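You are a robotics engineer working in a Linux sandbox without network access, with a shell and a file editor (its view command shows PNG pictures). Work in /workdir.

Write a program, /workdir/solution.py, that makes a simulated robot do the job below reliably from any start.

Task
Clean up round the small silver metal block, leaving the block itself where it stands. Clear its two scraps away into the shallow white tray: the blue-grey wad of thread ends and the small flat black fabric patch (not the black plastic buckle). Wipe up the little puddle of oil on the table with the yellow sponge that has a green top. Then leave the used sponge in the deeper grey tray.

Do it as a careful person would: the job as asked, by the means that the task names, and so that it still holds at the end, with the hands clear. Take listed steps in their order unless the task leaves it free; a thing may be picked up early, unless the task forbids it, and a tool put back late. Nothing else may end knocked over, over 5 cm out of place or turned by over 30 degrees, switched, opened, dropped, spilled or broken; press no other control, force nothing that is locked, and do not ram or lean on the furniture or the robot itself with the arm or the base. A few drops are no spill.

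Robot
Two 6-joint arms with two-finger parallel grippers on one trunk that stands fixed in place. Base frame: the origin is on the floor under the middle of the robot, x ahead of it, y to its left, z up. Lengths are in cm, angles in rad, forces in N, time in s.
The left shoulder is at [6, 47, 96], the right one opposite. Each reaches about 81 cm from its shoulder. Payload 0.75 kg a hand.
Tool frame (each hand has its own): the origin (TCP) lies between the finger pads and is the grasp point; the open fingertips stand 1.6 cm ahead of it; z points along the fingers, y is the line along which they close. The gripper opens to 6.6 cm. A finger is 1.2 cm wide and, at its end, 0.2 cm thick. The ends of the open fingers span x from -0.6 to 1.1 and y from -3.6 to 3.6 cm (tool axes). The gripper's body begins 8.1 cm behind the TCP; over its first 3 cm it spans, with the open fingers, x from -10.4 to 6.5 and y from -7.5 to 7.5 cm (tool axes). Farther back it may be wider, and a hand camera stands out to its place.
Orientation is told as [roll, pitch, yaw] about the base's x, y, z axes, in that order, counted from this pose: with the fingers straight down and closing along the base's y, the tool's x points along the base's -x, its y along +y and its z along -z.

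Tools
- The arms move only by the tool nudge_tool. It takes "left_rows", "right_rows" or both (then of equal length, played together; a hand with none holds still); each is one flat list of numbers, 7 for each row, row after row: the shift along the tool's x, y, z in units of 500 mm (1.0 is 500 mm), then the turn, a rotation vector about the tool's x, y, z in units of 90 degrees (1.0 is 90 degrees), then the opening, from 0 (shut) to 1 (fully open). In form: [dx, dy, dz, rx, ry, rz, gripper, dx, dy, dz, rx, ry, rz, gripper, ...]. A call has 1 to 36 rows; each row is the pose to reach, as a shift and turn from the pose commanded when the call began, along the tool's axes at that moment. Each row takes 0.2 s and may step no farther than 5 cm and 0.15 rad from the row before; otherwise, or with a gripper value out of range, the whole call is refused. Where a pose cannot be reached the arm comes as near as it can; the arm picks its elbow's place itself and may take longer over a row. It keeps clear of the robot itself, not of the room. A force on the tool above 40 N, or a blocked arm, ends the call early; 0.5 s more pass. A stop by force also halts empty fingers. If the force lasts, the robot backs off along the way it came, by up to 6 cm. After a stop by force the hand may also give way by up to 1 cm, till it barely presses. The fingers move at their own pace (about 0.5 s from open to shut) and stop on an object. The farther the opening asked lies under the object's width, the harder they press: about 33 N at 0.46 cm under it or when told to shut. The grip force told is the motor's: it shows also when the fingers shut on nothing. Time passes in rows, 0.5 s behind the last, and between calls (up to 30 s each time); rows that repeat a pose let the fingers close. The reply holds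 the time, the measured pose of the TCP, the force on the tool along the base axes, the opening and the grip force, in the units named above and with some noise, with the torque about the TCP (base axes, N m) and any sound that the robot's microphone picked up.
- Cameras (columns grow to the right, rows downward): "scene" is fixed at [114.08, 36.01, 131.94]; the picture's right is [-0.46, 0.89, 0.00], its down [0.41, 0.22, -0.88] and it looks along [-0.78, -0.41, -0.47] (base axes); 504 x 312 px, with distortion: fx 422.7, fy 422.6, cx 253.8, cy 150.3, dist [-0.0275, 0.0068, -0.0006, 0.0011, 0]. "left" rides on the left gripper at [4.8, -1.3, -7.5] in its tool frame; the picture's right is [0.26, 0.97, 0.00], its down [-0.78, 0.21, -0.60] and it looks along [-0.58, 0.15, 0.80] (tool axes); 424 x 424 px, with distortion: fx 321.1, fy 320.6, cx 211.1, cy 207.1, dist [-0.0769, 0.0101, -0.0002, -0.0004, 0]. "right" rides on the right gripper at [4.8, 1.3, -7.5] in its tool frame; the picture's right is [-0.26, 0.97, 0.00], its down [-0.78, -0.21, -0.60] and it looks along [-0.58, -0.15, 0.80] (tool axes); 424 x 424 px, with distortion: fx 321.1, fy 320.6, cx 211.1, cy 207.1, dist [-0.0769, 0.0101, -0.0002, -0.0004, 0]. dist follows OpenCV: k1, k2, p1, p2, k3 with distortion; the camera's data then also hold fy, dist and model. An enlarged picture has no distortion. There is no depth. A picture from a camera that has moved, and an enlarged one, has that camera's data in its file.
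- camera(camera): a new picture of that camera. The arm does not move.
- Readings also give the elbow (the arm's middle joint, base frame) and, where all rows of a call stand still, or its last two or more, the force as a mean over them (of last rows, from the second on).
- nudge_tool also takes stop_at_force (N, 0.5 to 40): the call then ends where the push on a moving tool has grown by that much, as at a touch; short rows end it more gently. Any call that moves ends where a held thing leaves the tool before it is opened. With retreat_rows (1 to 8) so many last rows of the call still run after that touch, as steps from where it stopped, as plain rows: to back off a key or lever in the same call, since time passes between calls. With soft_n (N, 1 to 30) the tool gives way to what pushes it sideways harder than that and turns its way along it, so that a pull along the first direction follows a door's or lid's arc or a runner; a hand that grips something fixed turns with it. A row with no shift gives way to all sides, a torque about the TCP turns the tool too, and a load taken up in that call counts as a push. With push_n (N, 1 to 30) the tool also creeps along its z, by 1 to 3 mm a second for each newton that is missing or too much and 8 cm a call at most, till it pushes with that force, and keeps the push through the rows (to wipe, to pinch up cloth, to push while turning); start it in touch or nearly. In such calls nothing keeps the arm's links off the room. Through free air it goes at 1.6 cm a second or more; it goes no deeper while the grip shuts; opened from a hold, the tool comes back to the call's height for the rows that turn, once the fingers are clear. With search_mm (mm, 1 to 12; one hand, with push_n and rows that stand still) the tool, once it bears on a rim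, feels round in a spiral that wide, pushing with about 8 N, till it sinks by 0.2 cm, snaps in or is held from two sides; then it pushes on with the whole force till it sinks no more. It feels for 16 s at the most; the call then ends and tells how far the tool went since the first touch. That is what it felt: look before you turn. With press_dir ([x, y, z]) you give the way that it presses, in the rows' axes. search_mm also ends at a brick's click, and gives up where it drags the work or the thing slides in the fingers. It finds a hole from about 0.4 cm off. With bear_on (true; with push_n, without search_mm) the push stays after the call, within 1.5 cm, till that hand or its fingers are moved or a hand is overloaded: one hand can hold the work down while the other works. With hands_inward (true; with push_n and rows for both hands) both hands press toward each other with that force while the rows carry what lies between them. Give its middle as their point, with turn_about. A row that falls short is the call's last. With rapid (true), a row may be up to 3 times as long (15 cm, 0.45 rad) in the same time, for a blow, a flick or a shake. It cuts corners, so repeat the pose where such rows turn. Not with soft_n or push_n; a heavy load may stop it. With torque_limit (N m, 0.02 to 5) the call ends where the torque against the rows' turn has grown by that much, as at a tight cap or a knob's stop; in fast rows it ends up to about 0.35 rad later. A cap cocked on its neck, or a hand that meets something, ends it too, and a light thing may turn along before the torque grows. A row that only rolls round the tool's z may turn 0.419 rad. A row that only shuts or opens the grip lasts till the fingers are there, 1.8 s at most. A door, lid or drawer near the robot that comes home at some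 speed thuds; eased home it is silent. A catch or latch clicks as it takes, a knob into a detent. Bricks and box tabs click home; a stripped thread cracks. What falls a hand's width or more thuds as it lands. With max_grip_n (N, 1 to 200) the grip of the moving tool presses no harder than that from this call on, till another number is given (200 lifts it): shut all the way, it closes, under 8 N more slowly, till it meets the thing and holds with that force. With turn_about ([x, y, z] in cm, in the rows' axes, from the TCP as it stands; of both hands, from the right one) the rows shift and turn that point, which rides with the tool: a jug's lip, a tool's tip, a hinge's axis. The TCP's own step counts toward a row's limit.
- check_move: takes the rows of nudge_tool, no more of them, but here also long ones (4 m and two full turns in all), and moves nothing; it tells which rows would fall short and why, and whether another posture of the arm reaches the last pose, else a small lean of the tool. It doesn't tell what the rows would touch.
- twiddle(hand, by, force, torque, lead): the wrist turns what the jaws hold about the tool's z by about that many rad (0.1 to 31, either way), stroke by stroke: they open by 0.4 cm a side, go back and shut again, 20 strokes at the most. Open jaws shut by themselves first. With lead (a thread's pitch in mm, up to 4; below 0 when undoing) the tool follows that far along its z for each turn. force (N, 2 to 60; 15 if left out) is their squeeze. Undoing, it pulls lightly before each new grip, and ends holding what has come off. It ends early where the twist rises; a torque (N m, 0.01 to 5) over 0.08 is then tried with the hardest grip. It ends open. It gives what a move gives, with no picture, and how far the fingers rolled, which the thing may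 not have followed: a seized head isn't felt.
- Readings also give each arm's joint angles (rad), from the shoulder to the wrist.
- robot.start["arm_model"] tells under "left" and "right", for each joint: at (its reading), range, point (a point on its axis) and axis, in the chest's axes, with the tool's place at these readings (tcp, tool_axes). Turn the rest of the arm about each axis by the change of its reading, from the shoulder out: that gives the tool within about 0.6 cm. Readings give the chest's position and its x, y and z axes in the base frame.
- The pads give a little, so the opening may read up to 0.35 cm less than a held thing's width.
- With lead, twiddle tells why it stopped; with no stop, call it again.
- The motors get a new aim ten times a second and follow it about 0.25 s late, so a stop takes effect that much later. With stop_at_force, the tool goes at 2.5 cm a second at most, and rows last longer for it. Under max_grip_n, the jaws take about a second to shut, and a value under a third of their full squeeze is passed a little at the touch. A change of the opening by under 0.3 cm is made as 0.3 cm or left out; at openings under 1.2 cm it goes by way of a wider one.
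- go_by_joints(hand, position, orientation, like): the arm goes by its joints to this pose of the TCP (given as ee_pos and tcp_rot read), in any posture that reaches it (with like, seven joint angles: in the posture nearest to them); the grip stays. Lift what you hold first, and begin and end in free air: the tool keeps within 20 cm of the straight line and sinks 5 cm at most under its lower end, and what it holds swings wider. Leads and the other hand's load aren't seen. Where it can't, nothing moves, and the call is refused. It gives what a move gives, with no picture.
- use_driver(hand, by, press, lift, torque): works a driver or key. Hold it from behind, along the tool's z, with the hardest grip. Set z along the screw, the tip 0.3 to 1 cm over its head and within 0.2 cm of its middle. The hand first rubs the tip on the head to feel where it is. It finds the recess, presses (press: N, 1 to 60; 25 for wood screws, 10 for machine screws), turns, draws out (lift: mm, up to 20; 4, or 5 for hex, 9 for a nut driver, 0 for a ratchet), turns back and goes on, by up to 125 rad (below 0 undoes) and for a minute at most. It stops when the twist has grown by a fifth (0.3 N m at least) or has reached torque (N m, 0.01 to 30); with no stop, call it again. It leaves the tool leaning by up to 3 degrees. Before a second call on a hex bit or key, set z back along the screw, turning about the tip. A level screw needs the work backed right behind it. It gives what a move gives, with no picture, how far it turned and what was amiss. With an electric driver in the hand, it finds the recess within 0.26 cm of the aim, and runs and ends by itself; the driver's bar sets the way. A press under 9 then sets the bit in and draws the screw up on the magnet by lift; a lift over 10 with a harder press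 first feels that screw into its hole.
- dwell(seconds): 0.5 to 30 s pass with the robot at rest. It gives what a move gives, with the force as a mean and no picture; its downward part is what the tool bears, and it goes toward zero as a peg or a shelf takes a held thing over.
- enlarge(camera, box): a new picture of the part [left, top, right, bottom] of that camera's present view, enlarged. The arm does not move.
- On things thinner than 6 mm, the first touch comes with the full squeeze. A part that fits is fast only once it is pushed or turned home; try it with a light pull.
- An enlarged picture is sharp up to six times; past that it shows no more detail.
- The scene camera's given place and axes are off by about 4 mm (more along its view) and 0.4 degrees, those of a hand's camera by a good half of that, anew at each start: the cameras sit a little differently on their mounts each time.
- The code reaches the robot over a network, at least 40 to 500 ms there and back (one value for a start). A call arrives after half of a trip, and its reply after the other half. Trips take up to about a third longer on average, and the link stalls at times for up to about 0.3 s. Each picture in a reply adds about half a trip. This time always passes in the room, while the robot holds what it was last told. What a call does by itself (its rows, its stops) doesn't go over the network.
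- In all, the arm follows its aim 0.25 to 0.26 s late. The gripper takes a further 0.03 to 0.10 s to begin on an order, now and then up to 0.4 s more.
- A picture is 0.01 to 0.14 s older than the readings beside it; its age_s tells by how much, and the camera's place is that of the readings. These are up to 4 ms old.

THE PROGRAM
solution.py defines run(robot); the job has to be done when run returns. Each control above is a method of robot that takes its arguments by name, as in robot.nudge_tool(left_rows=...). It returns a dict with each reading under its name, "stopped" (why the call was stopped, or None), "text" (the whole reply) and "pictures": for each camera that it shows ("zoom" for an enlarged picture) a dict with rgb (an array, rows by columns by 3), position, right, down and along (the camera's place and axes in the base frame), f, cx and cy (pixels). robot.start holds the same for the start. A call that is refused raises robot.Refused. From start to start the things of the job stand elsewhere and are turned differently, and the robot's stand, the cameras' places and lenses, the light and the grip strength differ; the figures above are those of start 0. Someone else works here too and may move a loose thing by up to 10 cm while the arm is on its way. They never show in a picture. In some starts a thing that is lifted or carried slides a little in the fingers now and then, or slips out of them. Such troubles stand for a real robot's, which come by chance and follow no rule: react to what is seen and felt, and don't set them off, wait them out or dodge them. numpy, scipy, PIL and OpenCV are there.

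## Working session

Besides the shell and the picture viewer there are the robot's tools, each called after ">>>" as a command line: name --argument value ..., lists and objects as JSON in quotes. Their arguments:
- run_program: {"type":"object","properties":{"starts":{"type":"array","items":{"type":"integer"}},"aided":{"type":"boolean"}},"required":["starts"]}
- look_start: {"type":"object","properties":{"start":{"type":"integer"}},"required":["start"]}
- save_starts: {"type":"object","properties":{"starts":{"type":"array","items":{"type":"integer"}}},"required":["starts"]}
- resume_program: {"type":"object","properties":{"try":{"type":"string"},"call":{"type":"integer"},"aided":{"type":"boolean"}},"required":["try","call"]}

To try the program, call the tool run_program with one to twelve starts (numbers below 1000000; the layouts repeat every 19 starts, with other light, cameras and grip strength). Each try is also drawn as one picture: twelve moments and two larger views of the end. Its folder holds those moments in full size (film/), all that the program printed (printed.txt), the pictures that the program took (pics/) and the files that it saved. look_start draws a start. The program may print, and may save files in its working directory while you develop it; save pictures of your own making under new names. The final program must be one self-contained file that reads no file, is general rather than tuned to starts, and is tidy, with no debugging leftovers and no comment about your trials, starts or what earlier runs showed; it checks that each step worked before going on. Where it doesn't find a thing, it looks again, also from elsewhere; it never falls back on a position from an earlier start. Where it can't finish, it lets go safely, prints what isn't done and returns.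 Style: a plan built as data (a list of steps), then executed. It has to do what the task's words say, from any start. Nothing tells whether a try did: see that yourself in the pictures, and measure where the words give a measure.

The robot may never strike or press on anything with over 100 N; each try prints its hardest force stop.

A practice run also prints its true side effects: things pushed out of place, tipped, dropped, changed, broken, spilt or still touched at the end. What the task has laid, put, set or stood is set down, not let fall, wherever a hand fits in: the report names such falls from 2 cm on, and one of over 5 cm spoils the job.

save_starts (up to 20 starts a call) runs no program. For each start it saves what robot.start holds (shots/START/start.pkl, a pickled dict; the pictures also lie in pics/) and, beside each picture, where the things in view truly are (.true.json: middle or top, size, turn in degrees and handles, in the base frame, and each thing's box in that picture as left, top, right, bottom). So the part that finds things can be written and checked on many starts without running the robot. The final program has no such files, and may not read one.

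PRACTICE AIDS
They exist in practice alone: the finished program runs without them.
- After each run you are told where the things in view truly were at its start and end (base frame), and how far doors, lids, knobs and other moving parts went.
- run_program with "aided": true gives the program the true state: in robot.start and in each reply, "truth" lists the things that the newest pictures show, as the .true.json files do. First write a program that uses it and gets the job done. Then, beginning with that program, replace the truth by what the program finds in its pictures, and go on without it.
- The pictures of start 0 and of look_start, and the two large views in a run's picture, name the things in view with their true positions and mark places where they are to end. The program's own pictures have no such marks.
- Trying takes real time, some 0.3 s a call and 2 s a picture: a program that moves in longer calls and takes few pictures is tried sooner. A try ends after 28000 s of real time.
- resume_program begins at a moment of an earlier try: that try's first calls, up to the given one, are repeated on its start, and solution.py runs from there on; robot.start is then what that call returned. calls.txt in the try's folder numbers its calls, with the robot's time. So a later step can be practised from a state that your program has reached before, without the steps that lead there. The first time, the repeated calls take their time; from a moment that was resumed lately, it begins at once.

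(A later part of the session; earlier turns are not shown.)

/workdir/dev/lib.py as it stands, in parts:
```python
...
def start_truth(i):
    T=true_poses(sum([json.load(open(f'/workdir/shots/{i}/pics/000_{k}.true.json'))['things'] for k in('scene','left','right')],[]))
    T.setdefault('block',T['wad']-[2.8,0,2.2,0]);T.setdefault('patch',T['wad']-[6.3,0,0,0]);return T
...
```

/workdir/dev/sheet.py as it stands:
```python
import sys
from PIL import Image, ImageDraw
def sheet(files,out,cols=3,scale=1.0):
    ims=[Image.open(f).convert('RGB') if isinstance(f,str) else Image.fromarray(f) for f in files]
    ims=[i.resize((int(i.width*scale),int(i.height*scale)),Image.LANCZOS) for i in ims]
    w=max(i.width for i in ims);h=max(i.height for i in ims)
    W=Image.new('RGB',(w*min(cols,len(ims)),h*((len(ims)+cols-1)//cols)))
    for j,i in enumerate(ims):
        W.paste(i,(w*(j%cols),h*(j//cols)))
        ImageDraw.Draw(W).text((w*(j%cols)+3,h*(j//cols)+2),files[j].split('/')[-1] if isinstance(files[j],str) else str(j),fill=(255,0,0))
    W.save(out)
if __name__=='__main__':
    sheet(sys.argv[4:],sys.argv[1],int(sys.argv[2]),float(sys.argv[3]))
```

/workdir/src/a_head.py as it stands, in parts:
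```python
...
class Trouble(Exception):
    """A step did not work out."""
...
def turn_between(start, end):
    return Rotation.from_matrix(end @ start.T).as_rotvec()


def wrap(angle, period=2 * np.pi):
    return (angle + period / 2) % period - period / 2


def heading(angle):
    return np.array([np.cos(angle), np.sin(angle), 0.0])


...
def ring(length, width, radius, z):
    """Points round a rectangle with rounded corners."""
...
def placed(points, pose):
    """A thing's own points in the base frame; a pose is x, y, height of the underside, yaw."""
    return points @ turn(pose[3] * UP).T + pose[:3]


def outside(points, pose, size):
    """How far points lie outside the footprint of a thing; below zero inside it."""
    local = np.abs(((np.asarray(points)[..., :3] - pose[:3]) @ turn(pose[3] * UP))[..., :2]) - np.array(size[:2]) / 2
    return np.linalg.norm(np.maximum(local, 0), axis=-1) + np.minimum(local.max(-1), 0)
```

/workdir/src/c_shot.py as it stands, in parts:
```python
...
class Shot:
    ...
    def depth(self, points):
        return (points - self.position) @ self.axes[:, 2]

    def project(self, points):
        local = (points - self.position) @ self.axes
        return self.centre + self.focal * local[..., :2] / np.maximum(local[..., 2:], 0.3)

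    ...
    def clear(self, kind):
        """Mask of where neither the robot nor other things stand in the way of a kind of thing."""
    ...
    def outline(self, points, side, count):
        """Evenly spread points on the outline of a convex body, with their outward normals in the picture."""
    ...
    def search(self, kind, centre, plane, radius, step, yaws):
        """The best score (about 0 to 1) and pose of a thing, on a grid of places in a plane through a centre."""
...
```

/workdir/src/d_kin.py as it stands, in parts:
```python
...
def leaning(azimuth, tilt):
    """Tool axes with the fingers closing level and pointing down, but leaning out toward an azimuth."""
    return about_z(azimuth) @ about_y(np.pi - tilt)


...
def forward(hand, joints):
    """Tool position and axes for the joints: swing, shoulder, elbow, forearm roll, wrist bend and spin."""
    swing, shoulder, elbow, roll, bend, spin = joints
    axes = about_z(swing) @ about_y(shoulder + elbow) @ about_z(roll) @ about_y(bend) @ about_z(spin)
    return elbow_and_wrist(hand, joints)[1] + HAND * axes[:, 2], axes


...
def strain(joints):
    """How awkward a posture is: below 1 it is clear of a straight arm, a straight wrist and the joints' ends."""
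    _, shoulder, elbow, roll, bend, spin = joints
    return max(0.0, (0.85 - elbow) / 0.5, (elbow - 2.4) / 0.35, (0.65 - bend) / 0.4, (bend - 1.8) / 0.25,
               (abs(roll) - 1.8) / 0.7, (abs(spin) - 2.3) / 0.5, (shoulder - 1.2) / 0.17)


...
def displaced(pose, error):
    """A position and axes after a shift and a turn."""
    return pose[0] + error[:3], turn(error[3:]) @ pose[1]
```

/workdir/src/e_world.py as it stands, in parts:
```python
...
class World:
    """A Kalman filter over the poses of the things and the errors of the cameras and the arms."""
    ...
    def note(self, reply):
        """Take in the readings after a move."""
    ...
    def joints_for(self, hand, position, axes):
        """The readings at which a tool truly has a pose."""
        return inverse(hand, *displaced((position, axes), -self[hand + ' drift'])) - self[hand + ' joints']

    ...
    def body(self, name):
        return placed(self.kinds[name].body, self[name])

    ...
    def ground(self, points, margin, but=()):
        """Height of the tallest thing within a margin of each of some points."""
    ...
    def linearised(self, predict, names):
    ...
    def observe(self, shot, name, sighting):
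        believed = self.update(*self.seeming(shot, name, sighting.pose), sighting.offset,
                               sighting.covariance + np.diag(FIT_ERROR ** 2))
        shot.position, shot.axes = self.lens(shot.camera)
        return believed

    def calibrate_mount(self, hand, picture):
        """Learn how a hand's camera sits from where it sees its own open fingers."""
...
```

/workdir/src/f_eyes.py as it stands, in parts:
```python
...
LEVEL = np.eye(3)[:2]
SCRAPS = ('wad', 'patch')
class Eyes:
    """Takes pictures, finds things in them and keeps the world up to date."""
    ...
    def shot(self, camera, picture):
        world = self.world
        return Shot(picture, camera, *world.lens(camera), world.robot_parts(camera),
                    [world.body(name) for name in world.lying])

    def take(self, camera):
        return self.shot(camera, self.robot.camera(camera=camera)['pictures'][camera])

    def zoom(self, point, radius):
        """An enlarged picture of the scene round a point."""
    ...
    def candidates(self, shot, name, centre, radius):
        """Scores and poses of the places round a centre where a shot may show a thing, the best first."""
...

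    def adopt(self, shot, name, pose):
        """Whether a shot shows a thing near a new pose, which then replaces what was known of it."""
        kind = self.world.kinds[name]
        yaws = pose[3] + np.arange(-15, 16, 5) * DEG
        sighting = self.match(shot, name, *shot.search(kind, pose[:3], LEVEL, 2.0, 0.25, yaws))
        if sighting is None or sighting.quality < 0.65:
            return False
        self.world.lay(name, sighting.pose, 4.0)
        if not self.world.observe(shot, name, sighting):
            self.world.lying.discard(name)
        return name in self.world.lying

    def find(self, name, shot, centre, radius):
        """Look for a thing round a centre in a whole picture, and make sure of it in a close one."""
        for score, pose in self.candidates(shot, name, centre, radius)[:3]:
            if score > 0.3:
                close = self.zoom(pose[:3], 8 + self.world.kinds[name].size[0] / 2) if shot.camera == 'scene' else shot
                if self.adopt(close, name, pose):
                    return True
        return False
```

View /workdir/pics/a.png

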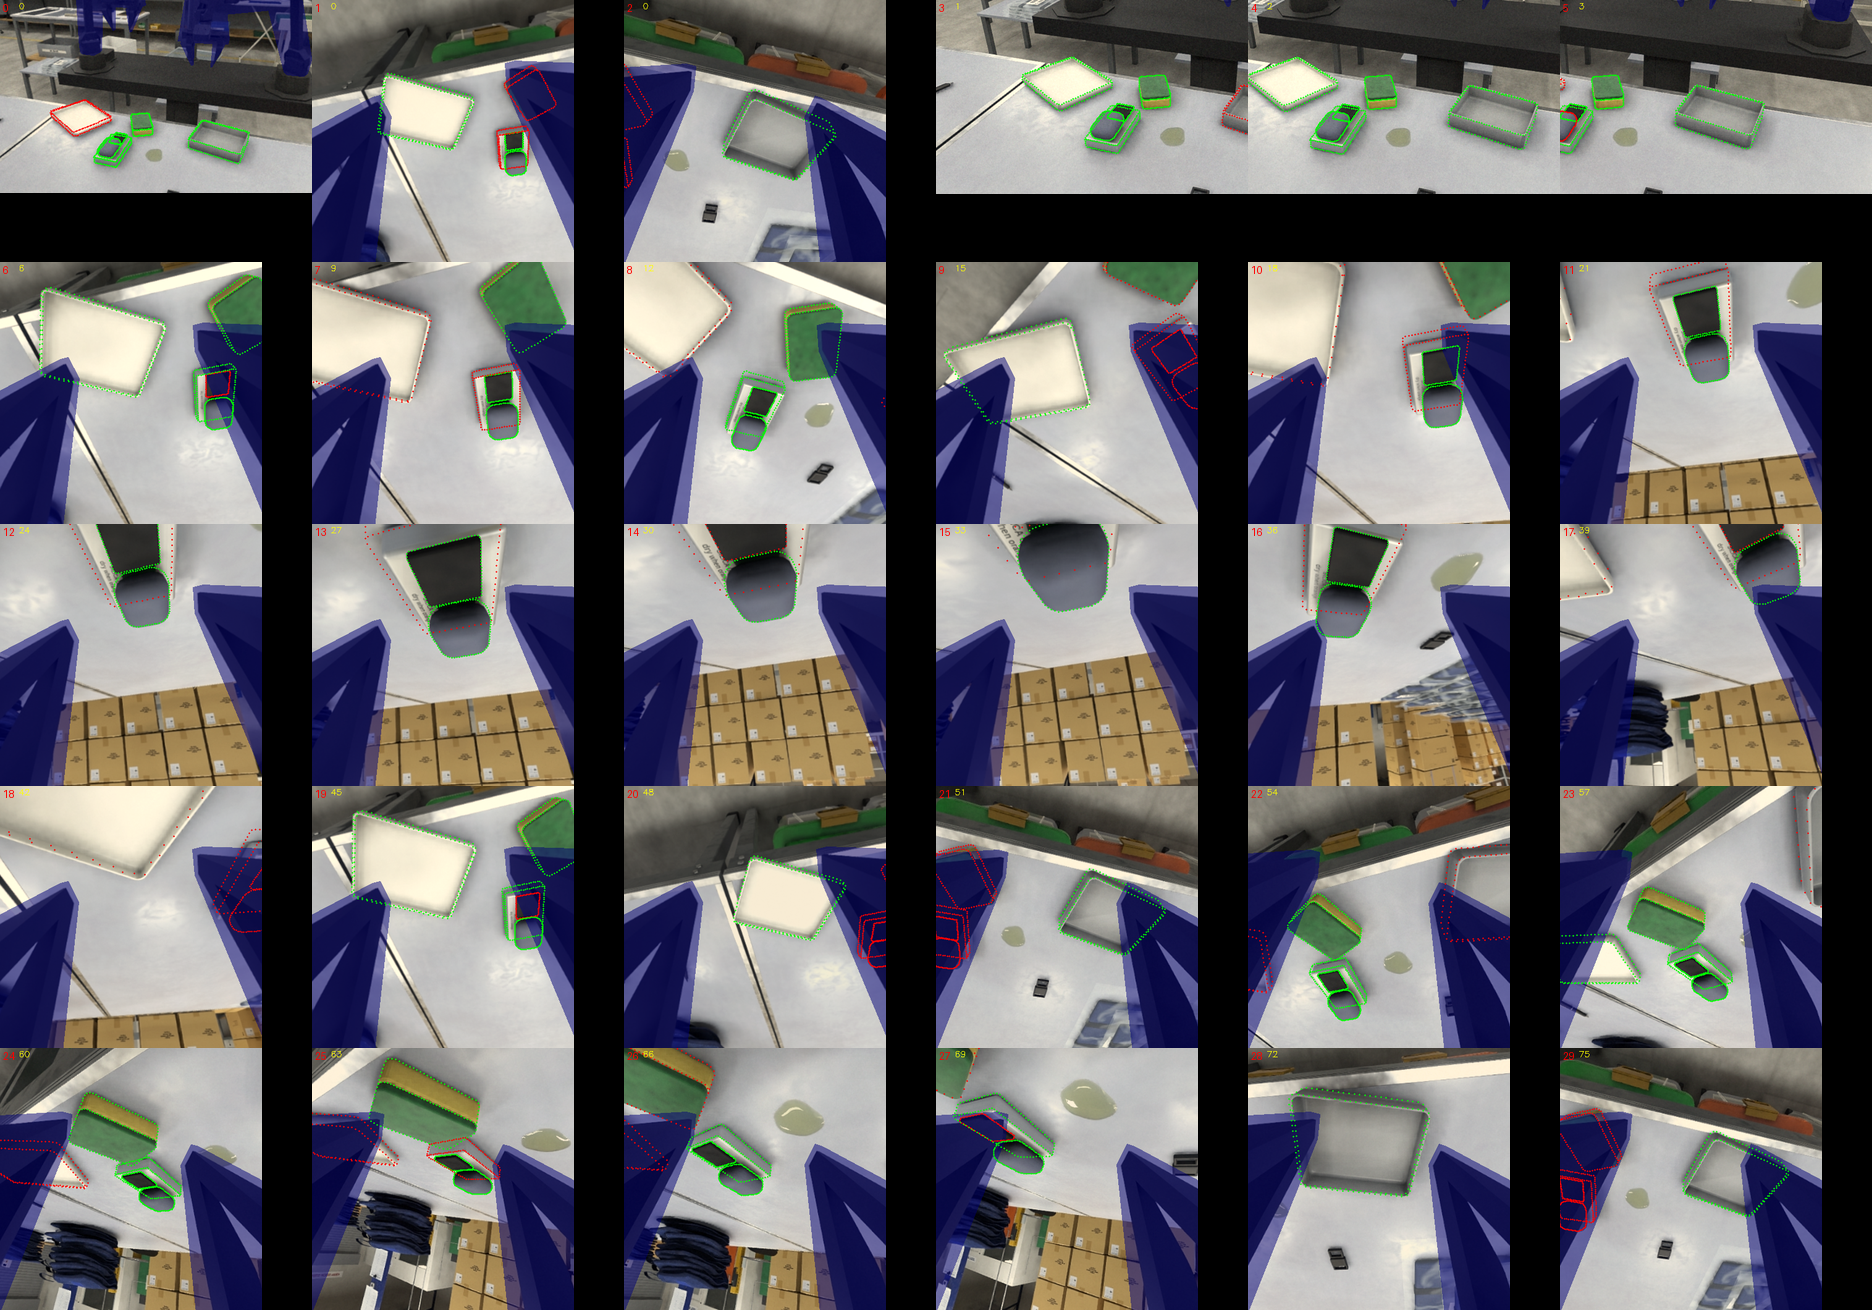

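```bash
cd /workdir && cat > src/g_arm.py <<'EOF'
# ---------------------------------------------------------------- moving

PLAY = np.array([1.5, 16.0, 6.0, 1.5, 2.5, 2.0]) / 1000    # how far friction lets each joint trail its command
MOST_ROWS, LONGEST_ROW, WIDEST_ROW = 36, 4.5, 0.13


def sag(joints):
    """What has to be added to a command to make up for the arm's weight."""
    return np.array([0, 0.009 - 0.031 * np.sin(joints[1]), 0, 0, 0, 0])


def hand_points(position, axes, opening):
    """The corners of a hand that can meet things on the table; the first four are the fingertips."""
    y = opening / 2
    half = np.array([(1.1, y + 0.3, 1.6), (-0.6, y + 0.3, 1.6), (1.5, y + 1.0, -0.5), (1.9, y + 1.8, -2.5),
                     (2.5, y + 2.7, -5.5), (3.5, 7.5, -8.1), (3.5, 4.5, -8.1), (6.5, 3.3, -6.5), (6.5, 1.1, -6.5),
                     (6.5, 2.0, -9.0), (4.0, 2.0, -13.0), (-10.4, 3.0, -8.1)])
    return np.stack([half, half * [1, -1, 1]], 1).reshape(-1, 3) @ axes.T + position


def poses_between(start, end, step):
    """Evenly spaced tool poses on the straight way from one to another."""
    shift, rotation = end[0] - start[0], turn_between(start[1], end[1])
    count = int(np.ceil(max(np.linalg.norm(shift) / step, np.linalg.norm(rotation) / 0.1, 0.5)))
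    return [displaced(start, np.append(shift, rotation) * k / count) for k in range(1, count + 1)]


class Arm:
    """Moves one tool to true poses, allowing for the errors of its readings and the friction of its joints."""

    def __init__(self, robot, world, hand):
        self.robot, self.world, self.hand = robot, world, hand
        self.lead = np.zeros(6)     # how far the command lies ahead of the readings
        self.grip = 1.0

    @property
    def pose(self):
        return self.world.tool(self.hand)

    @property
    def opening(self):
        return self.world.opening[self.hand]

    def send(self, rows, **options):
        reply = self.robot.nudge_tool(**{self.hand + '_rows': [float(value) for row in rows for value in row]},
                                      **options)
        self.world.note(reply)
        mishap = reply['stopped'] or next((key for key in reply if 'out of reach' in key), None)
        if mishap:
            self.lead = np.zeros(6)
            raise Trouble(f'the {self.hand} arm was stopped: {mishap}')

    def drive(self, path, touching=False):
        """Run through postures; while touching, what holds the joints back is not taken for friction."""
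        before = self.world.joints[self.hand]
        aims, turned, lead = [before + self.lead + sag(before)], before, np.clip(self.lead, -PLAY, PLAY)
        for joints in path:
            moves = np.abs(joints - turned) > 1e-3
            lead, turned = np.where(moves, np.sign(joints - turned) * PLAY, lead), np.where(moves, joints, turned)
            aims.append(joints + lead + sag(joints))
        poses = [forward(self.hand, aims[0])]
        for aim in aims[1:]:
            poses += poses_between(poses[-1], forward(self.hand, aim), LONGEST_ROW)
        poses.append(poses[-1])
        for first in range(0, len(poses) - 1, MOST_ROWS):
            origin, axes = poses[first]
            self.send([[*(pose[0] - origin) @ axes / 50, *turn_between(axes, pose[1]) @ axes / (np.pi / 2), self.grip]
                       for pose in poses[first + 1:first + 1 + MOST_ROWS]])
        after = self.world.joints[self.hand]
        self.lead = aims[-1] - after - sag(after)
        if not touching:
            self.lead = np.where((after - before) * np.sign(lead) > 2e-3, lead, np.clip(self.lead, -PLAY, PLAY))

    def line(self, *poses, step=2.0, touching=False):
        """Move the tool on straight lines through poses."""
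        corners = [self.pose, *poses]
        path = [self.world.joints_for(self.hand, *pose)
                for start, end in zip(corners, corners[1:]) for pose in poses_between(start, end, step)]
        if max(map(strain, path)) > max(1.25, strain(self.world.joints[self.hand])):
            raise Trouble(f'the {self.hand} arm cannot follow a straight way there')
        self.drive(path, touching)

    def settle(self, position, axes, tolerance, step=1.0):
        """Move the tool to a pose in free air, and correct it until it is there."""
        for _ in range(6):
            self.line((position, axes), step=step)
            if np.linalg.norm(self.pose[0] - position) < tolerance:
                return

    def travel(self, position, axes):
        """Swing the empty hand to a pose by its joints, no lower than it starts or ends."""
        def lowest(joints):
            return hand_points(*self.world.tool(self.hand, joints), OPEN)[:, 2].min()

        start, end = self.world.joints[self.hand], self.world.joints_for(self.hand, position, axes)
        floor = min(lowest(start), lowest(end))
        path = np.linspace(start, end, 2 + int(np.max(np.abs(end - start) * [2, 2, 1.5, 1, 1, 1]) / 0.09))[1:]
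        for joints in path:
            for _ in range(2):
                reach = np.linalg.norm((forward(self.hand, joints)[0] - SHOULDERS[self.hand])[:2])
                joints[1] -= max(0.0, floor - lowest(joints)) / reach
        self.drive(path)

    def set_grip(self, opening, force=200):
        self.grip = opening / OPEN
        self.send([[0, 0, 0, 0, 0, 0, self.grip]] * 3, max_grip_n=force)


EOF
cat > src/h_choose.py <<'EOF'
# ---------------------------------------------------------------- choosing grasps and places

# How a thing is taken: the gap between the fingertips and its underside, how far the fingers open beyond its
# width, the grip force, the turns of the hand from its long side and the hand's lean, the likeliest first.
Handling = namedtuple('Handling', 'gap room force turns tilt')
HANDLING = {
    'wad': Handling(0.5, 1.6, 10, (0, 10, -10, 20, -20, 30, -30), 35),
    'patch': Handling(0.0, 1.4, 8, (0, 5, -5, 90, 85, 95), 20),
    'sponge': Handling(1.0, 0.1, 16, (0,), 45),
}
Grasp = namedtuple('Grasp', 'cost hand turn tilt')
NEAR_LOOK, FAR_LOOK = (3.5, 4.0), (5.0, 10.0)       # how far behind and above a grasp the hand looks at it
CARRY_HEIGHT = TABLE + 4.6                          # of a carried thing's underside


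def grasp_pose(name, pose, size, grasp):
    """The tool pose that puts the finger pads on the middle of a thing's sides."""
    gap, azimuth = HANDLING[name].gap, pose[3] + grasp.turn
    cos, sin = np.cos(grasp.tilt), np.sin(grasp.tilt)
    height = gap + 1.6 * cos + max(1.1 * sin, -0.6 * sin)
    ahead = min((height - 0.4 * sin - (gap + size[2]) / 2) / cos, 1.5) * sin - 0.4 * cos
    return pose[:3] + height * UP - ahead * heading(azimuth), leaning(azimuth, grasp.tilt)


def backed(pose, offset):
    """A tool pose drawn back and raised."""
    return pose[0] - offset[0] * np.cross(pose[1][:, 1], UP) + offset[1] * UP, pose[1]


def grasp_opening(name, size, grasp):
    return min(OPEN, size[int(abs(np.cos(grasp.turn)) > 0.7)] + HANDLING[name].room)


def hand_clearance(world, pose, opening, but):
    """How far a hand, less its fingertips, stays above the table and the things."""
    points = hand_points(*pose, opening)
    gaps = points[:, 2] - world.ground(points, 0.7, but)
    return min(gaps[4:].min(), gaps[:4].min() + 1.0)


def worst_strain(world, hand, poses):
    return max(strain(world.joints_for(hand, *pose)) for pose in poses)


def grasps(world, hand, name, pose, least_tilt=0):
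    """The ways in which a hand can take a thing that lies at a pose, the best first."""
    handling, size, found = HANDLING[name], world.kinds[name].size, []
    for rank, angle in enumerate(handling.turns):
        for flip in (0, 180):
            for tilt in range(least_tilt, 61, 5):
                grasp = Grasp(0, hand, (angle + flip) * DEG, tilt * DEG)
                tool = grasp_pose(name, pose, size, grasp)
                load = worst_strain(world, hand, [tool, backed(tool, (0, 4)), backed(tool, NEAR_LOOK)])
                if load < 1:
                    gap = hand_clearance(world, tool, grasp_opening(name, size, grasp), [name])
                    cost = load ** 2 + 0.08 * rank + abs(tilt - handling.tilt) / 40 + max(0, 1 - gap)
                    found += [grasp._replace(cost=cost)] if gap > 0.2 else []
    return sorted(found)


Hold = namedtuple('Hold', 'name grasp offset width')    # offset: the thing's underside in the tool frame


def tool_for(hold, pose):
    """The tool pose that brings a held thing to a pose."""
    axes = leaning(pose[3] + hold.grasp.turn, hold.grasp.tilt)
    return pose[:3] - axes @ hold.offset, axes


def carried(pose):
    return np.array([pose[0], pose[1], CARRY_HEIGHT, pose[3]])


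def carry_ways(hold, start, end):
    """The tool poses on the way of a held thing from above one pose to above another."""
    return poses_between(tool_for(hold, carried(start)), tool_for(hold, carried(end)), 3.0)


def best_place(world, hold, start, options):
    """Of pairs of a cost and a pose, the best that the hand can carry its thing to and set it down at."""
    hand, size, rated = hold.grasp.hand, world.kinds[hold.name].size, []
    for cost, pose in options:
        tool = tool_for(hold, pose)
        load = worst_strain(world, hand, [tool, backed(tool, NEAR_LOOK)])
        if load < 1:
            gap = hand_clearance(world, tool, grasp_opening(hold.name, size, hold.grasp), [hold.name])
            rated.append((cost + load ** 2 + max(0, 1 - gap) + 2 * max(0, -gap), pose))
    limit = max(1.0, worst_strain(world, hand, [tool_for(hold, carried(start))]) + 0.05)
    for cost, pose in sorted(rated, key=lambda option: option[0]):
        if worst_strain(world, hand, carry_ways(hold, start, pose)) < limit:
            return pose
    raise Trouble(f'the {hand} hand cannot reach a place for the {hold.name}')


def room_round(world, name, pose, but):
    """The gap between a thing at a pose and the other things."""
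    size = world.kinds[name].size
    rim = placed(np.vstack([ring(size[0] * k, size[1], 0.5, 0) for k in (0.4, 1)]), pose)
    return min([outside(rim, world[other], world.kinds[other].size).min()
                for other in world.lying - {name, *but}], default=np.inf)


def tray_places(world, name, tray, share):
    """Costs and poses for a thing in a tray; where it shares the tray, it leaves the middle free."""
    size, inner = world.kinds[name].size, np.array(KINDS[tray].size) - 1.2
    rim = ring(size[0], size[1], 0.5, 0)
    for x in np.arange(-5, 5.1, 1.0):
        for y in np.arange(-3, 3.1, 1.0):
            for yaw in world[tray][3] + np.arange(0, 360, 10) * DEG:
                pose = np.append(placed(np.array([x, y, TRAY_FLOOR]), world[tray]), yaw)
                margin = -outside(placed(rim, pose), world[tray], inner).max()
                if margin > 0.7:
                    margin = min(margin, room_round(world, name, pose, [tray]) - 0.5)
                    yield 0.5 * max(0, 2.3 - margin) ** 2 - 0.2 * share * abs(x), pose


EOF
cat > src/i_job.py <<'EOF'
# ---------------------------------------------------------------- the steps

PARKED = {hand: (np.array([24.0, 29.0 * side, 108.0]), leaning(-45 * DEG * side, 0))
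          for hand, side in (('left', 1), ('right', -1))}
MIDDLE = np.mean(WORK_AREA, axis=1)


class Job:
    def __init__(self, robot):
        self.world = World(robot.start)
        self.robot, self.eyes = robot, Eyes(robot, self.world)
        self.arms = {hand: Arm(robot, self.world, hand) for hand in SHOULDERS}
        self.hold = None

    def park(self, hand):
        self.arms[hand].travel(*PARKED[hand])

    def survey(self):
        world, eyes, pictures = self.world, self.eyes, self.robot.start['pictures']
        for hand in SHOULDERS:
            world.calibrate_mount(hand, pictures[hand])
        whole = eyes.take('scene')
        for name in ('sponge', 'white tray', 'grey tray'):
            if not eyes.find(name, whole, MIDDLE, 48):
                raise Trouble(f'the {name} was not found')
        eyes.find_block(whole)
        for hand in SHOULDERS:
            eyes.review(eyes.take(hand))

    def look(self, hand, name):
        return name in self.eyes.review(self.eyes.take(hand), name)

    def pick(self, grasp, name):
        world, arm, hand = self.world, self.arms[grasp.hand], grasp.hand
        size = world.kinds[name].size

        def target():
            return grasp_pose(name, world[name], size, grasp)

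        arm.grip = grasp_opening(name, size, grasp) / OPEN
        arm.travel(*backed(target(), FAR_LOOK))
        self.look(hand, name)
        arm.settle(*backed(target(), NEAR_LOOK), 0.5, step=2.0)
        if not self.look(hand, name):
            raise Trouble(f'the {name} is not where it was')
        above = (0, size[2] - HANDLING[name].gap + 0.7)
        arm.settle(*backed(target(), above), 0.3)
        self.look(hand, name)
        arm.settle(*backed(target(), above), 0.08)
        self.look(hand, name)
        position, axes = target()
        for height in np.linspace(above[1], 0, 4)[1:]:
            arm.line((position + height * UP, axes), step=0.5, touching=True)
        self.look(hand, name)
        arm.set_grip(0, HANDLING[name].force)
        position, axes = arm.pose
        self.hold = Hold(name, grasp, (world[name][:3] - position) @ axes, arm.opening)
        world.held[hand] = (world.body(name) - position) @ axes
        world.lying.discard(name)
        self.at = world[name]
        arm.line(tool_for(self.hold, carried(self.at)), step=1.0)
        self.eyes.take(hand)

    def put(self, options):
        world, hold = self.world, self.hold
        arm = self.arms[hold.grasp.hand]
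        pose = best_place(world, hold, self.at, options)
        arm.line(tool_for(hold, carried(pose)))
        position, axes = tool_for(hold, pose)
        arm.settle(position + 1.0 * UP, axes, 0.3)
        arm.line((position, axes), step=0.5, touching=True)
        arm.set_grip(grasp_opening(hold.name, world.kinds[hold.name].size, hold.grasp))
        del world.held[hold.grasp.hand]
        if hold.name == 'wad':
            world.kinds['wad'] = SQUEEZED_WAD
        world.lay(hold.name, pose, 0.7)
        self.hold = None
        arm.line(backed(arm.pose, (0, 4)), backed(arm.pose, FAR_LOOK), step=1.0)
        return self.look(hold.grasp.hand, hold.name)


EOF
python3 - <<'EOF'
s=open('/workdir/src/f_eyes.py').read()
s=s[:s.index("    def adopt(self")]+'''    def adopt(self, shot, name, pose):
        """Whether a shot shows a thing near a new pose, which then replaces what was known of it."""
        kind = self.world.kinds[name]
        pose = shot.search(kind, pose[:3], LEVEL, 3.0, 0.4, np.arange(0, 180, 6) * DEG)[1]
        yaws = pose[3] + np.arange(-4, 5, 2) * DEG
        sighting = self.match(shot, name, *shot.search(kind, pose[:3], LEVEL, 0.8, 0.2, yaws))
        if sighting is None:
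            return False
        self.world.lay(name, sighting.pose, 4.0)
        if not self.world.observe(shot, name, sighting):
            self.world.lying.discard(name)
        return name in self.world.lying

    def find(self, name, shot, centre, radius):
        """Look for a thing round a centre in a whole picture, and make sure of it in a close one."""
        for score, pose in self.candidates(shot, name, centre, radius)[:3]:
            if score > 0.3:
                close = self.zoom(pose[:3], 8 + self.world.kinds[name].size[0] / 2) if shot.camera == 'scene' else shot
                if self.adopt(close, name, pose):
                    return True
        return False

    def find_block(self, shot):
        """The block is what looks most like it and has the two scraps on it or close by."""
        scraps = [self.candidates(shot, name, MIDDLE, 48) for name in SCRAPS]

        def rating(candidate):
            return candidate[0] + sum(max(score * np.exp(-(np.linalg.norm(pose[:2] - candidate[1][:2]) / 15) ** 2)
                                          for score, pose in found) for found in scraps)
        pose = max(self.candidates(shot, 'block', MIDDLE, 48), key=rating)[1]
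        close = self.zoom(pose[:3], 16)
        if not self.adopt(close, 'block', pose):
            raise Trouble('the block was not found')
        for name in SCRAPS:
            if not self.adopt(close, name, self.candidates(close, name, pose, 14)[0][1]):
                raise Trouble(f'the {name} was not found')


'''
open('/workdir/src/f_eyes.py','w').write(s)
EOF
cat > dev/wrap.py <<'EOF'

# ======== development wrapper
import pickle, time
np.set_printoptions(precision=2, suppress=True, linewidth=220)
DBG = []; LOG = []; PICS = []
def dbg(*a): DBG.append(' '.join(str(x) for x in a))
class Logged:
    def __init__(s, r): s.r = r; s.start = r.start; s.Refused = r.Refused; LOG.append(('start', {}, r.start))
    def __getattr__(s, n):
        def f(**kw):
            o = getattr(s.r, n)(**kw); LOG.append((n, kw, o))
            if 'truth' in o and o.get('pictures'):
                s.truth = o['truth']
            return o
        return f
def draw(shot, world, seen=(), text=''):
    im = np.uint8(np.clip(shot.rgb * 190, 0, 255)).copy(); im[shot.hidden > 0] = im[shot.hidden > 0] // 2 + np.uint8([0, 0, 40])
    for n in world.lying:
        if shot.depth(world.body(n)).min() < 1: continue
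        for e in world.kinds[n].edges:
            X, N = shot.outline(placed(e.points, world[n]), e.side, 60)
            for u in shot.project(X): cv2.circle(im, tuple(np.clip(u, -999, 999).round().astype(int).tolist()), 1, (0, 255, 0) if n in seen else (255, 0, 0), -1)
    cv2.putText(im, text, (60, 14), 0, .5, (255, 255, 0), 1)
    return im
def save_pic(im): cv2.imwrite('d%03d.jpg' % (len(LOG) - 1), im[..., ::-1])
INFO = {}
def _patch():
    om, ou, orv, oad, osend, oline = Eyes.match, World.update, Eyes.review, Eyes.adopt, Arm.send, Arm.line
    def match(s, shot, name, score, pose):
        f = shot.fit(s.world.kinds[name], pose) if score > 0.1 else None
        INFO[name] = f'{name[:5]} {score:.2f}' + (f'/{f.quality:.2f}/{f.seen:.1f}' if f else ''); return om(s, shot, name, score, pose)
    def upd(s, predict, names, measured, noise):
        v, sl = s.linearised(predict, names); n = measured - v; c = n @ np.linalg.solve(sl @ s.covariance @ sl.T + noise, n)
        INFO[names[0]] = INFO.get(names[0], '') + f' x{c:.0f}'; return ou(s, predict, names, measured, noise)
    def review(s, shot, *a, **k):
        INFO.clear(); h = shot.camera; w = s.world
        rel = lambda: {n: (w[n][:3] - w.tool(h)[0]) for n in w.lying} if h != 'scene' else {}
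        b = rel(); seen = orv(s, shot, *a, **k); c = rel()
        dbg(len(LOG) - 1, 'look', h, ' | '.join(INFO.values()), *([f'rel change {c[a[0]] - b[a[0]]}'] if a and a[0] in b and a[0] in c else []))
        save_pic(draw(shot, w, seen, str(len(LOG) - 1))); return seen
    def adopt(s, shot, name, pose):
        INFO.clear(); ok = oad(s, shot, name, pose); dbg(len(LOG) - 1, 'adopt', name, ok, pose, *INFO.values(), s.world[name] if ok else '')
        save_pic(draw(shot, s.world, [name], str(len(LOG) - 1))); return ok
    def send(s, rows, **o):
        try: osend(s, rows, **o)
        finally:
            l = LOG[-1][2]; h = s.hand; g = getattr(s, 'goal', None); s.goal = None
            dbg(len(LOG) - 1, f"t{l['time_s']:.0f}", h[0], len(rows), s.pose[0], 'err' if g else '', s.pose[0] - g[0] if g else '', f'{np.linalg.norm(turn_between(g[1], s.pose[1])) / DEG:.1f}' if g else '',
                'F', l[h + '_wrist_force'], 'w', l[h + '_grip_width'], l[h + '_gripper_force'], f'st {strain(s.world.joints[h]):.2f}', o or '', l['stopped'] or '', *[f'{k}:{v}' for k, v in l.items() if 'reach' in k or 'sound' in k])
    def line(s, *p, **k): s.goal = p[-1]; return oline(s, *p, **k)
    Eyes.match, World.update, Eyes.review, Eyes.adopt, Arm.send, Arm.line = match, upd, review, adopt, send, line
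_patch()
def finish():
    open('dbg.txt', 'w').write('\n'.join(DBG) + '\n'); pickle.dump(LOG, open('log.pkl', 'wb'))
EOF
cat > dev/x1.py <<'EOF'
def run(robot):
    import traceback
    r = Logged(robot); j = Job(r); w = j.world
    try:
        j.survey(); j.park('left')
        for name in SCRAPS:
            g = grasps(w, 'right', name, w[name])[0]; dbg('GRASP', name, g)
            j.pick(g, name); dbg('PUT', j.put(tray_places(w, name, 'white tray', name == 'wad')))
        G = sorted(grasps(w, 'left', 'sponge', w['sponge'], 40) or grasps(w, 'right', 'sponge', w['sponge'])); dbg('GRASP', G[:3])
        if G[0].hand == 'left': j.park('right')
        j.pick(G[0], 'sponge')
        j.eyes.review(j.eyes.zoom(j.at[:3], 15))
        pickle.dump((w, j.hold, j.at, {h: (a.lead, a.grip) for h, a in j.arms.items()}) and {'w': w.__dict__ | {'kinds': None}}, open('state.pkl', 'wb'))
    except Exception:
        dbg(traceback.format_exc()); print(traceback.format_exc()[-600:])
    finally:
        finish()
EOF
cat > dev/build.sh <<'EOF'
#!/bin/bash
# usage: build.sh [extra files]
cd /workdir; cat src/[a-z]_*.py "$@" > solution.py; python3 -c "import ast;ast.parse(open('/workdir/solution.py').read())"; wc -l solution.py
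EOF
chmod +x dev/build.sh; dev/build.sh dev/wrap.py dev/x1.py
cat > dev/t18.py <<'EOF'
from lib import *
for i in range(19,38):
    st=pickle.load(open(f'shots/{i}/start.pkl','rb'));T=start_truth(i);w=World(st)
    T.setdefault('white tray',np.array([55,-32,80,0.]))
    for n,p in T.items(): w.lay(n,p,.1)
    out=f'{i%19} ';t=time.time()
    for h,name,tray,lt in (('right','wad','white tray',0),('right','patch','white tray',0),('left','sponge','grey tray',40)):
        G=grasps(w,h,name,w[name],lt)
        if not G: out+=f'| {name} NONE '+str([(g.hand,round(g.cost,1),round(g.tilt/DEG)) for hh in SHOULDERS for g in grasps(w,hh,name,w[name])[:1]]);continue
        g=G[0];p,A=grasp_pose(name,w[name],w.kinds[name].size,g);hold=Hold(name,g,(w[name][:3]-p)@A,1);w.lying.discard(name)
        out+=f'| {name} c{g.cost:.1f} az{wrap(w[name][3]+g.turn)/DEG:.0f} t{g.tilt/DEG:.0f} '
        try: q=best_place(w,hold,w[name],tray_places(w,name,tray,name=='wad'))
        except Trouble as e: out+='NOPLACE';continue
        tl=tool_for(hold,q);m=-outside(placed(ring(*w.kinds[name].size[:2],.5,0),q),w[tray],np.array(KINDS[tray].size)-1.2).max()
        out+=f'-> az{wrap(q[3]+g.turn)/DEG:.0f} m{m:.1f} r{room_round(w,name,q,[tray]):.1f} st{worst_strain(w,h,carry_ways(hold,w[name],q)+[tl]):.2f} gap{hand_clearance(w,tl,6,[name]):.1f} ';w.lay(name,q,.1)
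    print(out,round(time.time()-t,1))
EOF
python3 dev/t18.py
```

```text
1085 solution.py
0 | wad c0.5 az10 t45 -> az-71 m2.4 r18.1 st0.26 gap1.5 | patch c0.4 az0 t35 -> az-71 m1.2 r2.3 st0.06 gap-0.0 | sponge NONE [('right', np.float64(0.5), 25)] 2.4
1 | wad c0.5 az10 t45 -> az100 m2.4 r17.3 st0.91 gap1.5 | patch c0.4 az0 t35 -> az90 m2.4 r3.5 st0.46 gap1.0 | sponge c1.1 az-127 t40 -> az-93 m2.6 r29.3 st0.38 gap2.0  2.6
2 | wad c0.5 az10 t45 -> az108 m2.4 r16.4 st0.79 gap1.5 | patch c0.4 az0 t35 -> az88 m2.2 r3.2 st0.68 gap1.0 | sponge c0.1 az-21 t45 -> az72 m2.6 r23.2 st0.00 gap1.8  2.5
3 | wad c0.5 az10 t45 -> az49 m2.2 r17.4 st0.73 gap0.9 | patch c0.4 az0 t35 -> az29 m2.0 r2.2 st0.44 gap-0.1 | sponge c0.0 az11 t45 -> az30 m1.1 r23.8 st0.00 gap1.8  2.5
4 | wad c0.5 az10 t45 -> az-27 m2.4 r8.5 st0.21 gap1.5 | patch c0.4 az0 t35 -> az-37 m2.4 r3.5 st0.00 gap1.0 | sponge c0.4 az-31 t40 -> az-106 m2.6 r25.4 st0.81 gap2.0  2.6
5 | wad c0.5 az10 t45 -> az88 m2.4 r12.3 st0.89 gap1.5 | patch c0.4 az0 t35 -> az78 m2.4 r3.5 st0.37 gap1.0 | sponge c0.3 az-70 t40 -> az21 m2.6 r27.6 st0.70 gap2.0  2.6
6 | wad c0.5 az10 t45 -> az100 m2.4 r17.3 st0.91 gap1.5 | patch c0.4 az0 t35 -> az90 m2.4 r3.5 st0.46 gap1.0 | sponge c0.8 az-44 t40 -> az14 m2.6 r23.2 st0.59 gap2.0  2.6
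7 | wad c0.5 az10 t45 -> az-18 m2.4 r10.8 st0.05 gap1.5 | patch c0.4 az0 t35 -> az-28 m2.4 r3.5 st0.00 gap1.0 | sponge NONE [('right', np.float64(0.4), 30)] 2.5
8 | wad c0.2 az10 t40 -> az-71 m2.4 r17.0 st0.00 gap1.5 | patch c0.1 az0 t25 -> az99 m1.4 r2.0 st0.00 gap1.0 | sponge c0.3 az-43 t45 -> az-4 m2.6 r16.9 st0.33 gap1.8  2.6
9 | wad c0.5 az10 t45 -> az94 m2.4 r16.9 st0.80 gap1.5 | patch c0.4 az0 t35 -> az84 m1.4 r2.0 st0.34 gap0.5 | sponge c0.0 az4 t45 -> az74 m2.6 r29.7 st0.00 gap1.8  2.5
10 | wad c0.5 az10 t45 -> az78 m1.9 r11.6 st0.99 gap1.5 | patch c0.4 az0 t35 -> az58 m2.4 r3.6 st0.51 gap-0.1 | sponge c0.0 az7 t45 -> az30 m2.6 r30.4 st0.00 gap1.8  2.6
11 | wad c0.5 az10 t45 -> az107 m2.4 r11.8 st0.95 gap1.5 | patch c0.4 az0 t35 -> az97 m1.4 r2.0 st0.65 gap1.0 | sponge c0.2 az-76 t45 -> az-54 m0.7 r20.4 st0.56 gap1.8  2.7
12 | wad c0.2 az10 t40 -> az85 m2.4 r12.3 st0.68 gap1.5 | patch c0.1 az0 t25 -> az-15 m2.4 r3.0 st0.00 gap1.0 | sponge c0.4 az-55 t40 -> az30 m2.6 r25.1 st0.37 gap2.0  2.6
13 | wad c0.5 az10 t45 -> az-20 m2.4 r9.8 st0.00 gap1.5 | patch c0.4 az0 t35 -> az-30 m2.4 r3.5 st0.00 gap1.0 | sponge c0.1 az-5 t45 -> az21 m1.1 r31.2 st0.19 gap1.8  2.6
14 | wad c0.2 az10 t40 -> az99 m2.4 r12.0 st0.69 gap1.5 | patch c0.1 az0 t25 -> az-91 m1.4 r2.0 st0.00 gap1.0 | sponge c0.3 az-69 t40 -> az-95 m2.7 r31.0 st0.17 gap2.0  2.7
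15 | wad c0.5 az10 t45 -> az-53 m2.4 r13.5 st0.23 gap1.5 | patch c0.4 az0 t35 -> az-63 m1.4 r2.0 st0.04 gap1.0 | sponge c0.0 az-89 t45 -> az-72 m2.6 r30.8 st0.00 gap1.8  2.4
16 | wad c0.5 az10 t45 -> az55 m1.9 r13.6 st0.73 gap1.3 | patch c0.4 az0 t35 -> az-45 m2.0 r1.9 st0.48 gap-0.0 | sponge c0.0 az2 t45 -> az29 m1.1 r27.6 st0.00 gap1.8  2.3
17 | wad c0.5 az10 t45 -> az100 m2.4 r17.3 st0.91 gap1.5 | patch c0.4 az0 t35 -> az90 m2.4 r3.5 st0.46 gap1.0 | sponge c0.0 az-13 t45 -> az18 m1.1 r31.8 st0.00 gap1.8  2.4
18 | wad c0.5 az10 t45 -> az100 m2.4 r17.3 st0.91 gap1.5 | patch c0.4 az0 t35 -> az90 m2.4 r3.5 st0.46 gap1.0 | sponge c0.7 az-59 t40 -> az-96 m2.6 r25.1 st0.47 gap2.0  2.4
```

```bash
cd /workdir && python3 - <<'EOF'
s=open('src/h_choose.py').read()
s=s.replace("            rated.append((cost + load ** 2 + max(0, 1 - gap) + 2 * max(0, -gap), pose))","            cost += load ** 2 + 0.25 * abs(wrap(pose[3] - start[3])) + max(0, 1 - gap) + 2 * max(0, -gap)\n            rated.append((cost, pose))")
open('src/h_choose.py','w').write(s)
EOF
dev/build.sh dev/wrap.py dev/x1.py
```

```text
1086 solution.py
```

>>> run_program --starts '[2]' --aided true

```text
start 2: the program ran to its end; ended at 105 s after 75 calls; force stops 0; side effects: sponge is still touched; sponge was laid on the spill, not wiped over it; picture: runs/006_start2/film.png
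truly, at the start (base frame, cm): wad of thread ends middle [64.8, -9.0, 83.7], turned 0.0 degrees; drip tray top [60.4, -32.1, 80.3], turned 8.0 degrees; hook patch middle [58.5, -9.0, 82.5], turned 0.0 degrees; sponge middle [45.4, -0.8, 81.6]; empty grey tray top [50.0, 22.6, 80.3], turned 162.0 degrees; empty grey tray middle [50.0, 22.6, 81.7], turned 162.0 degrees; silica gel cassette middle [62.0, -9.0, 81.1], turned 0.0 degrees; drip tray middle [60.4, -32.1, 80.9], turned 8.0 degrees
truly, at the end (base frame, cm): wad of thread ends middle [56.3, -31.8, 81.9]; drip tray top [60.5, -32.0, 80.3], turned 8.0 degrees; hook patch middle [64.7, -31.5, 80.7], turned 8.0 degrees; sponge middle [45.4, -0.7, 84.7], turned -21.0 degrees; empty grey tray top [50.0, 22.6, 80.3], turned 162.0 degrees; silica gel cassette middle [62.0, -9.0, 81.1], turned 0.0 degrees; empty grey tray middle [50.0, 22.6, 81.7], turned 162.0 degrees; buckle middle [76.0, 12.0, 80.5], turned 0.0 degrees; drip tray middle [60.5, -32.0, 80.9], turned 8.0 degrees; first tote near latch middle [42.1, -7.4, 44.4], turned to -0.0 degrees (shut 0.0, open 75.0)
truly, parts that move: first tote near latch turns from 0 (shut) to 75 (open) degrees: -0 at the start, -0 to -0 on the way, -0 at the end
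```

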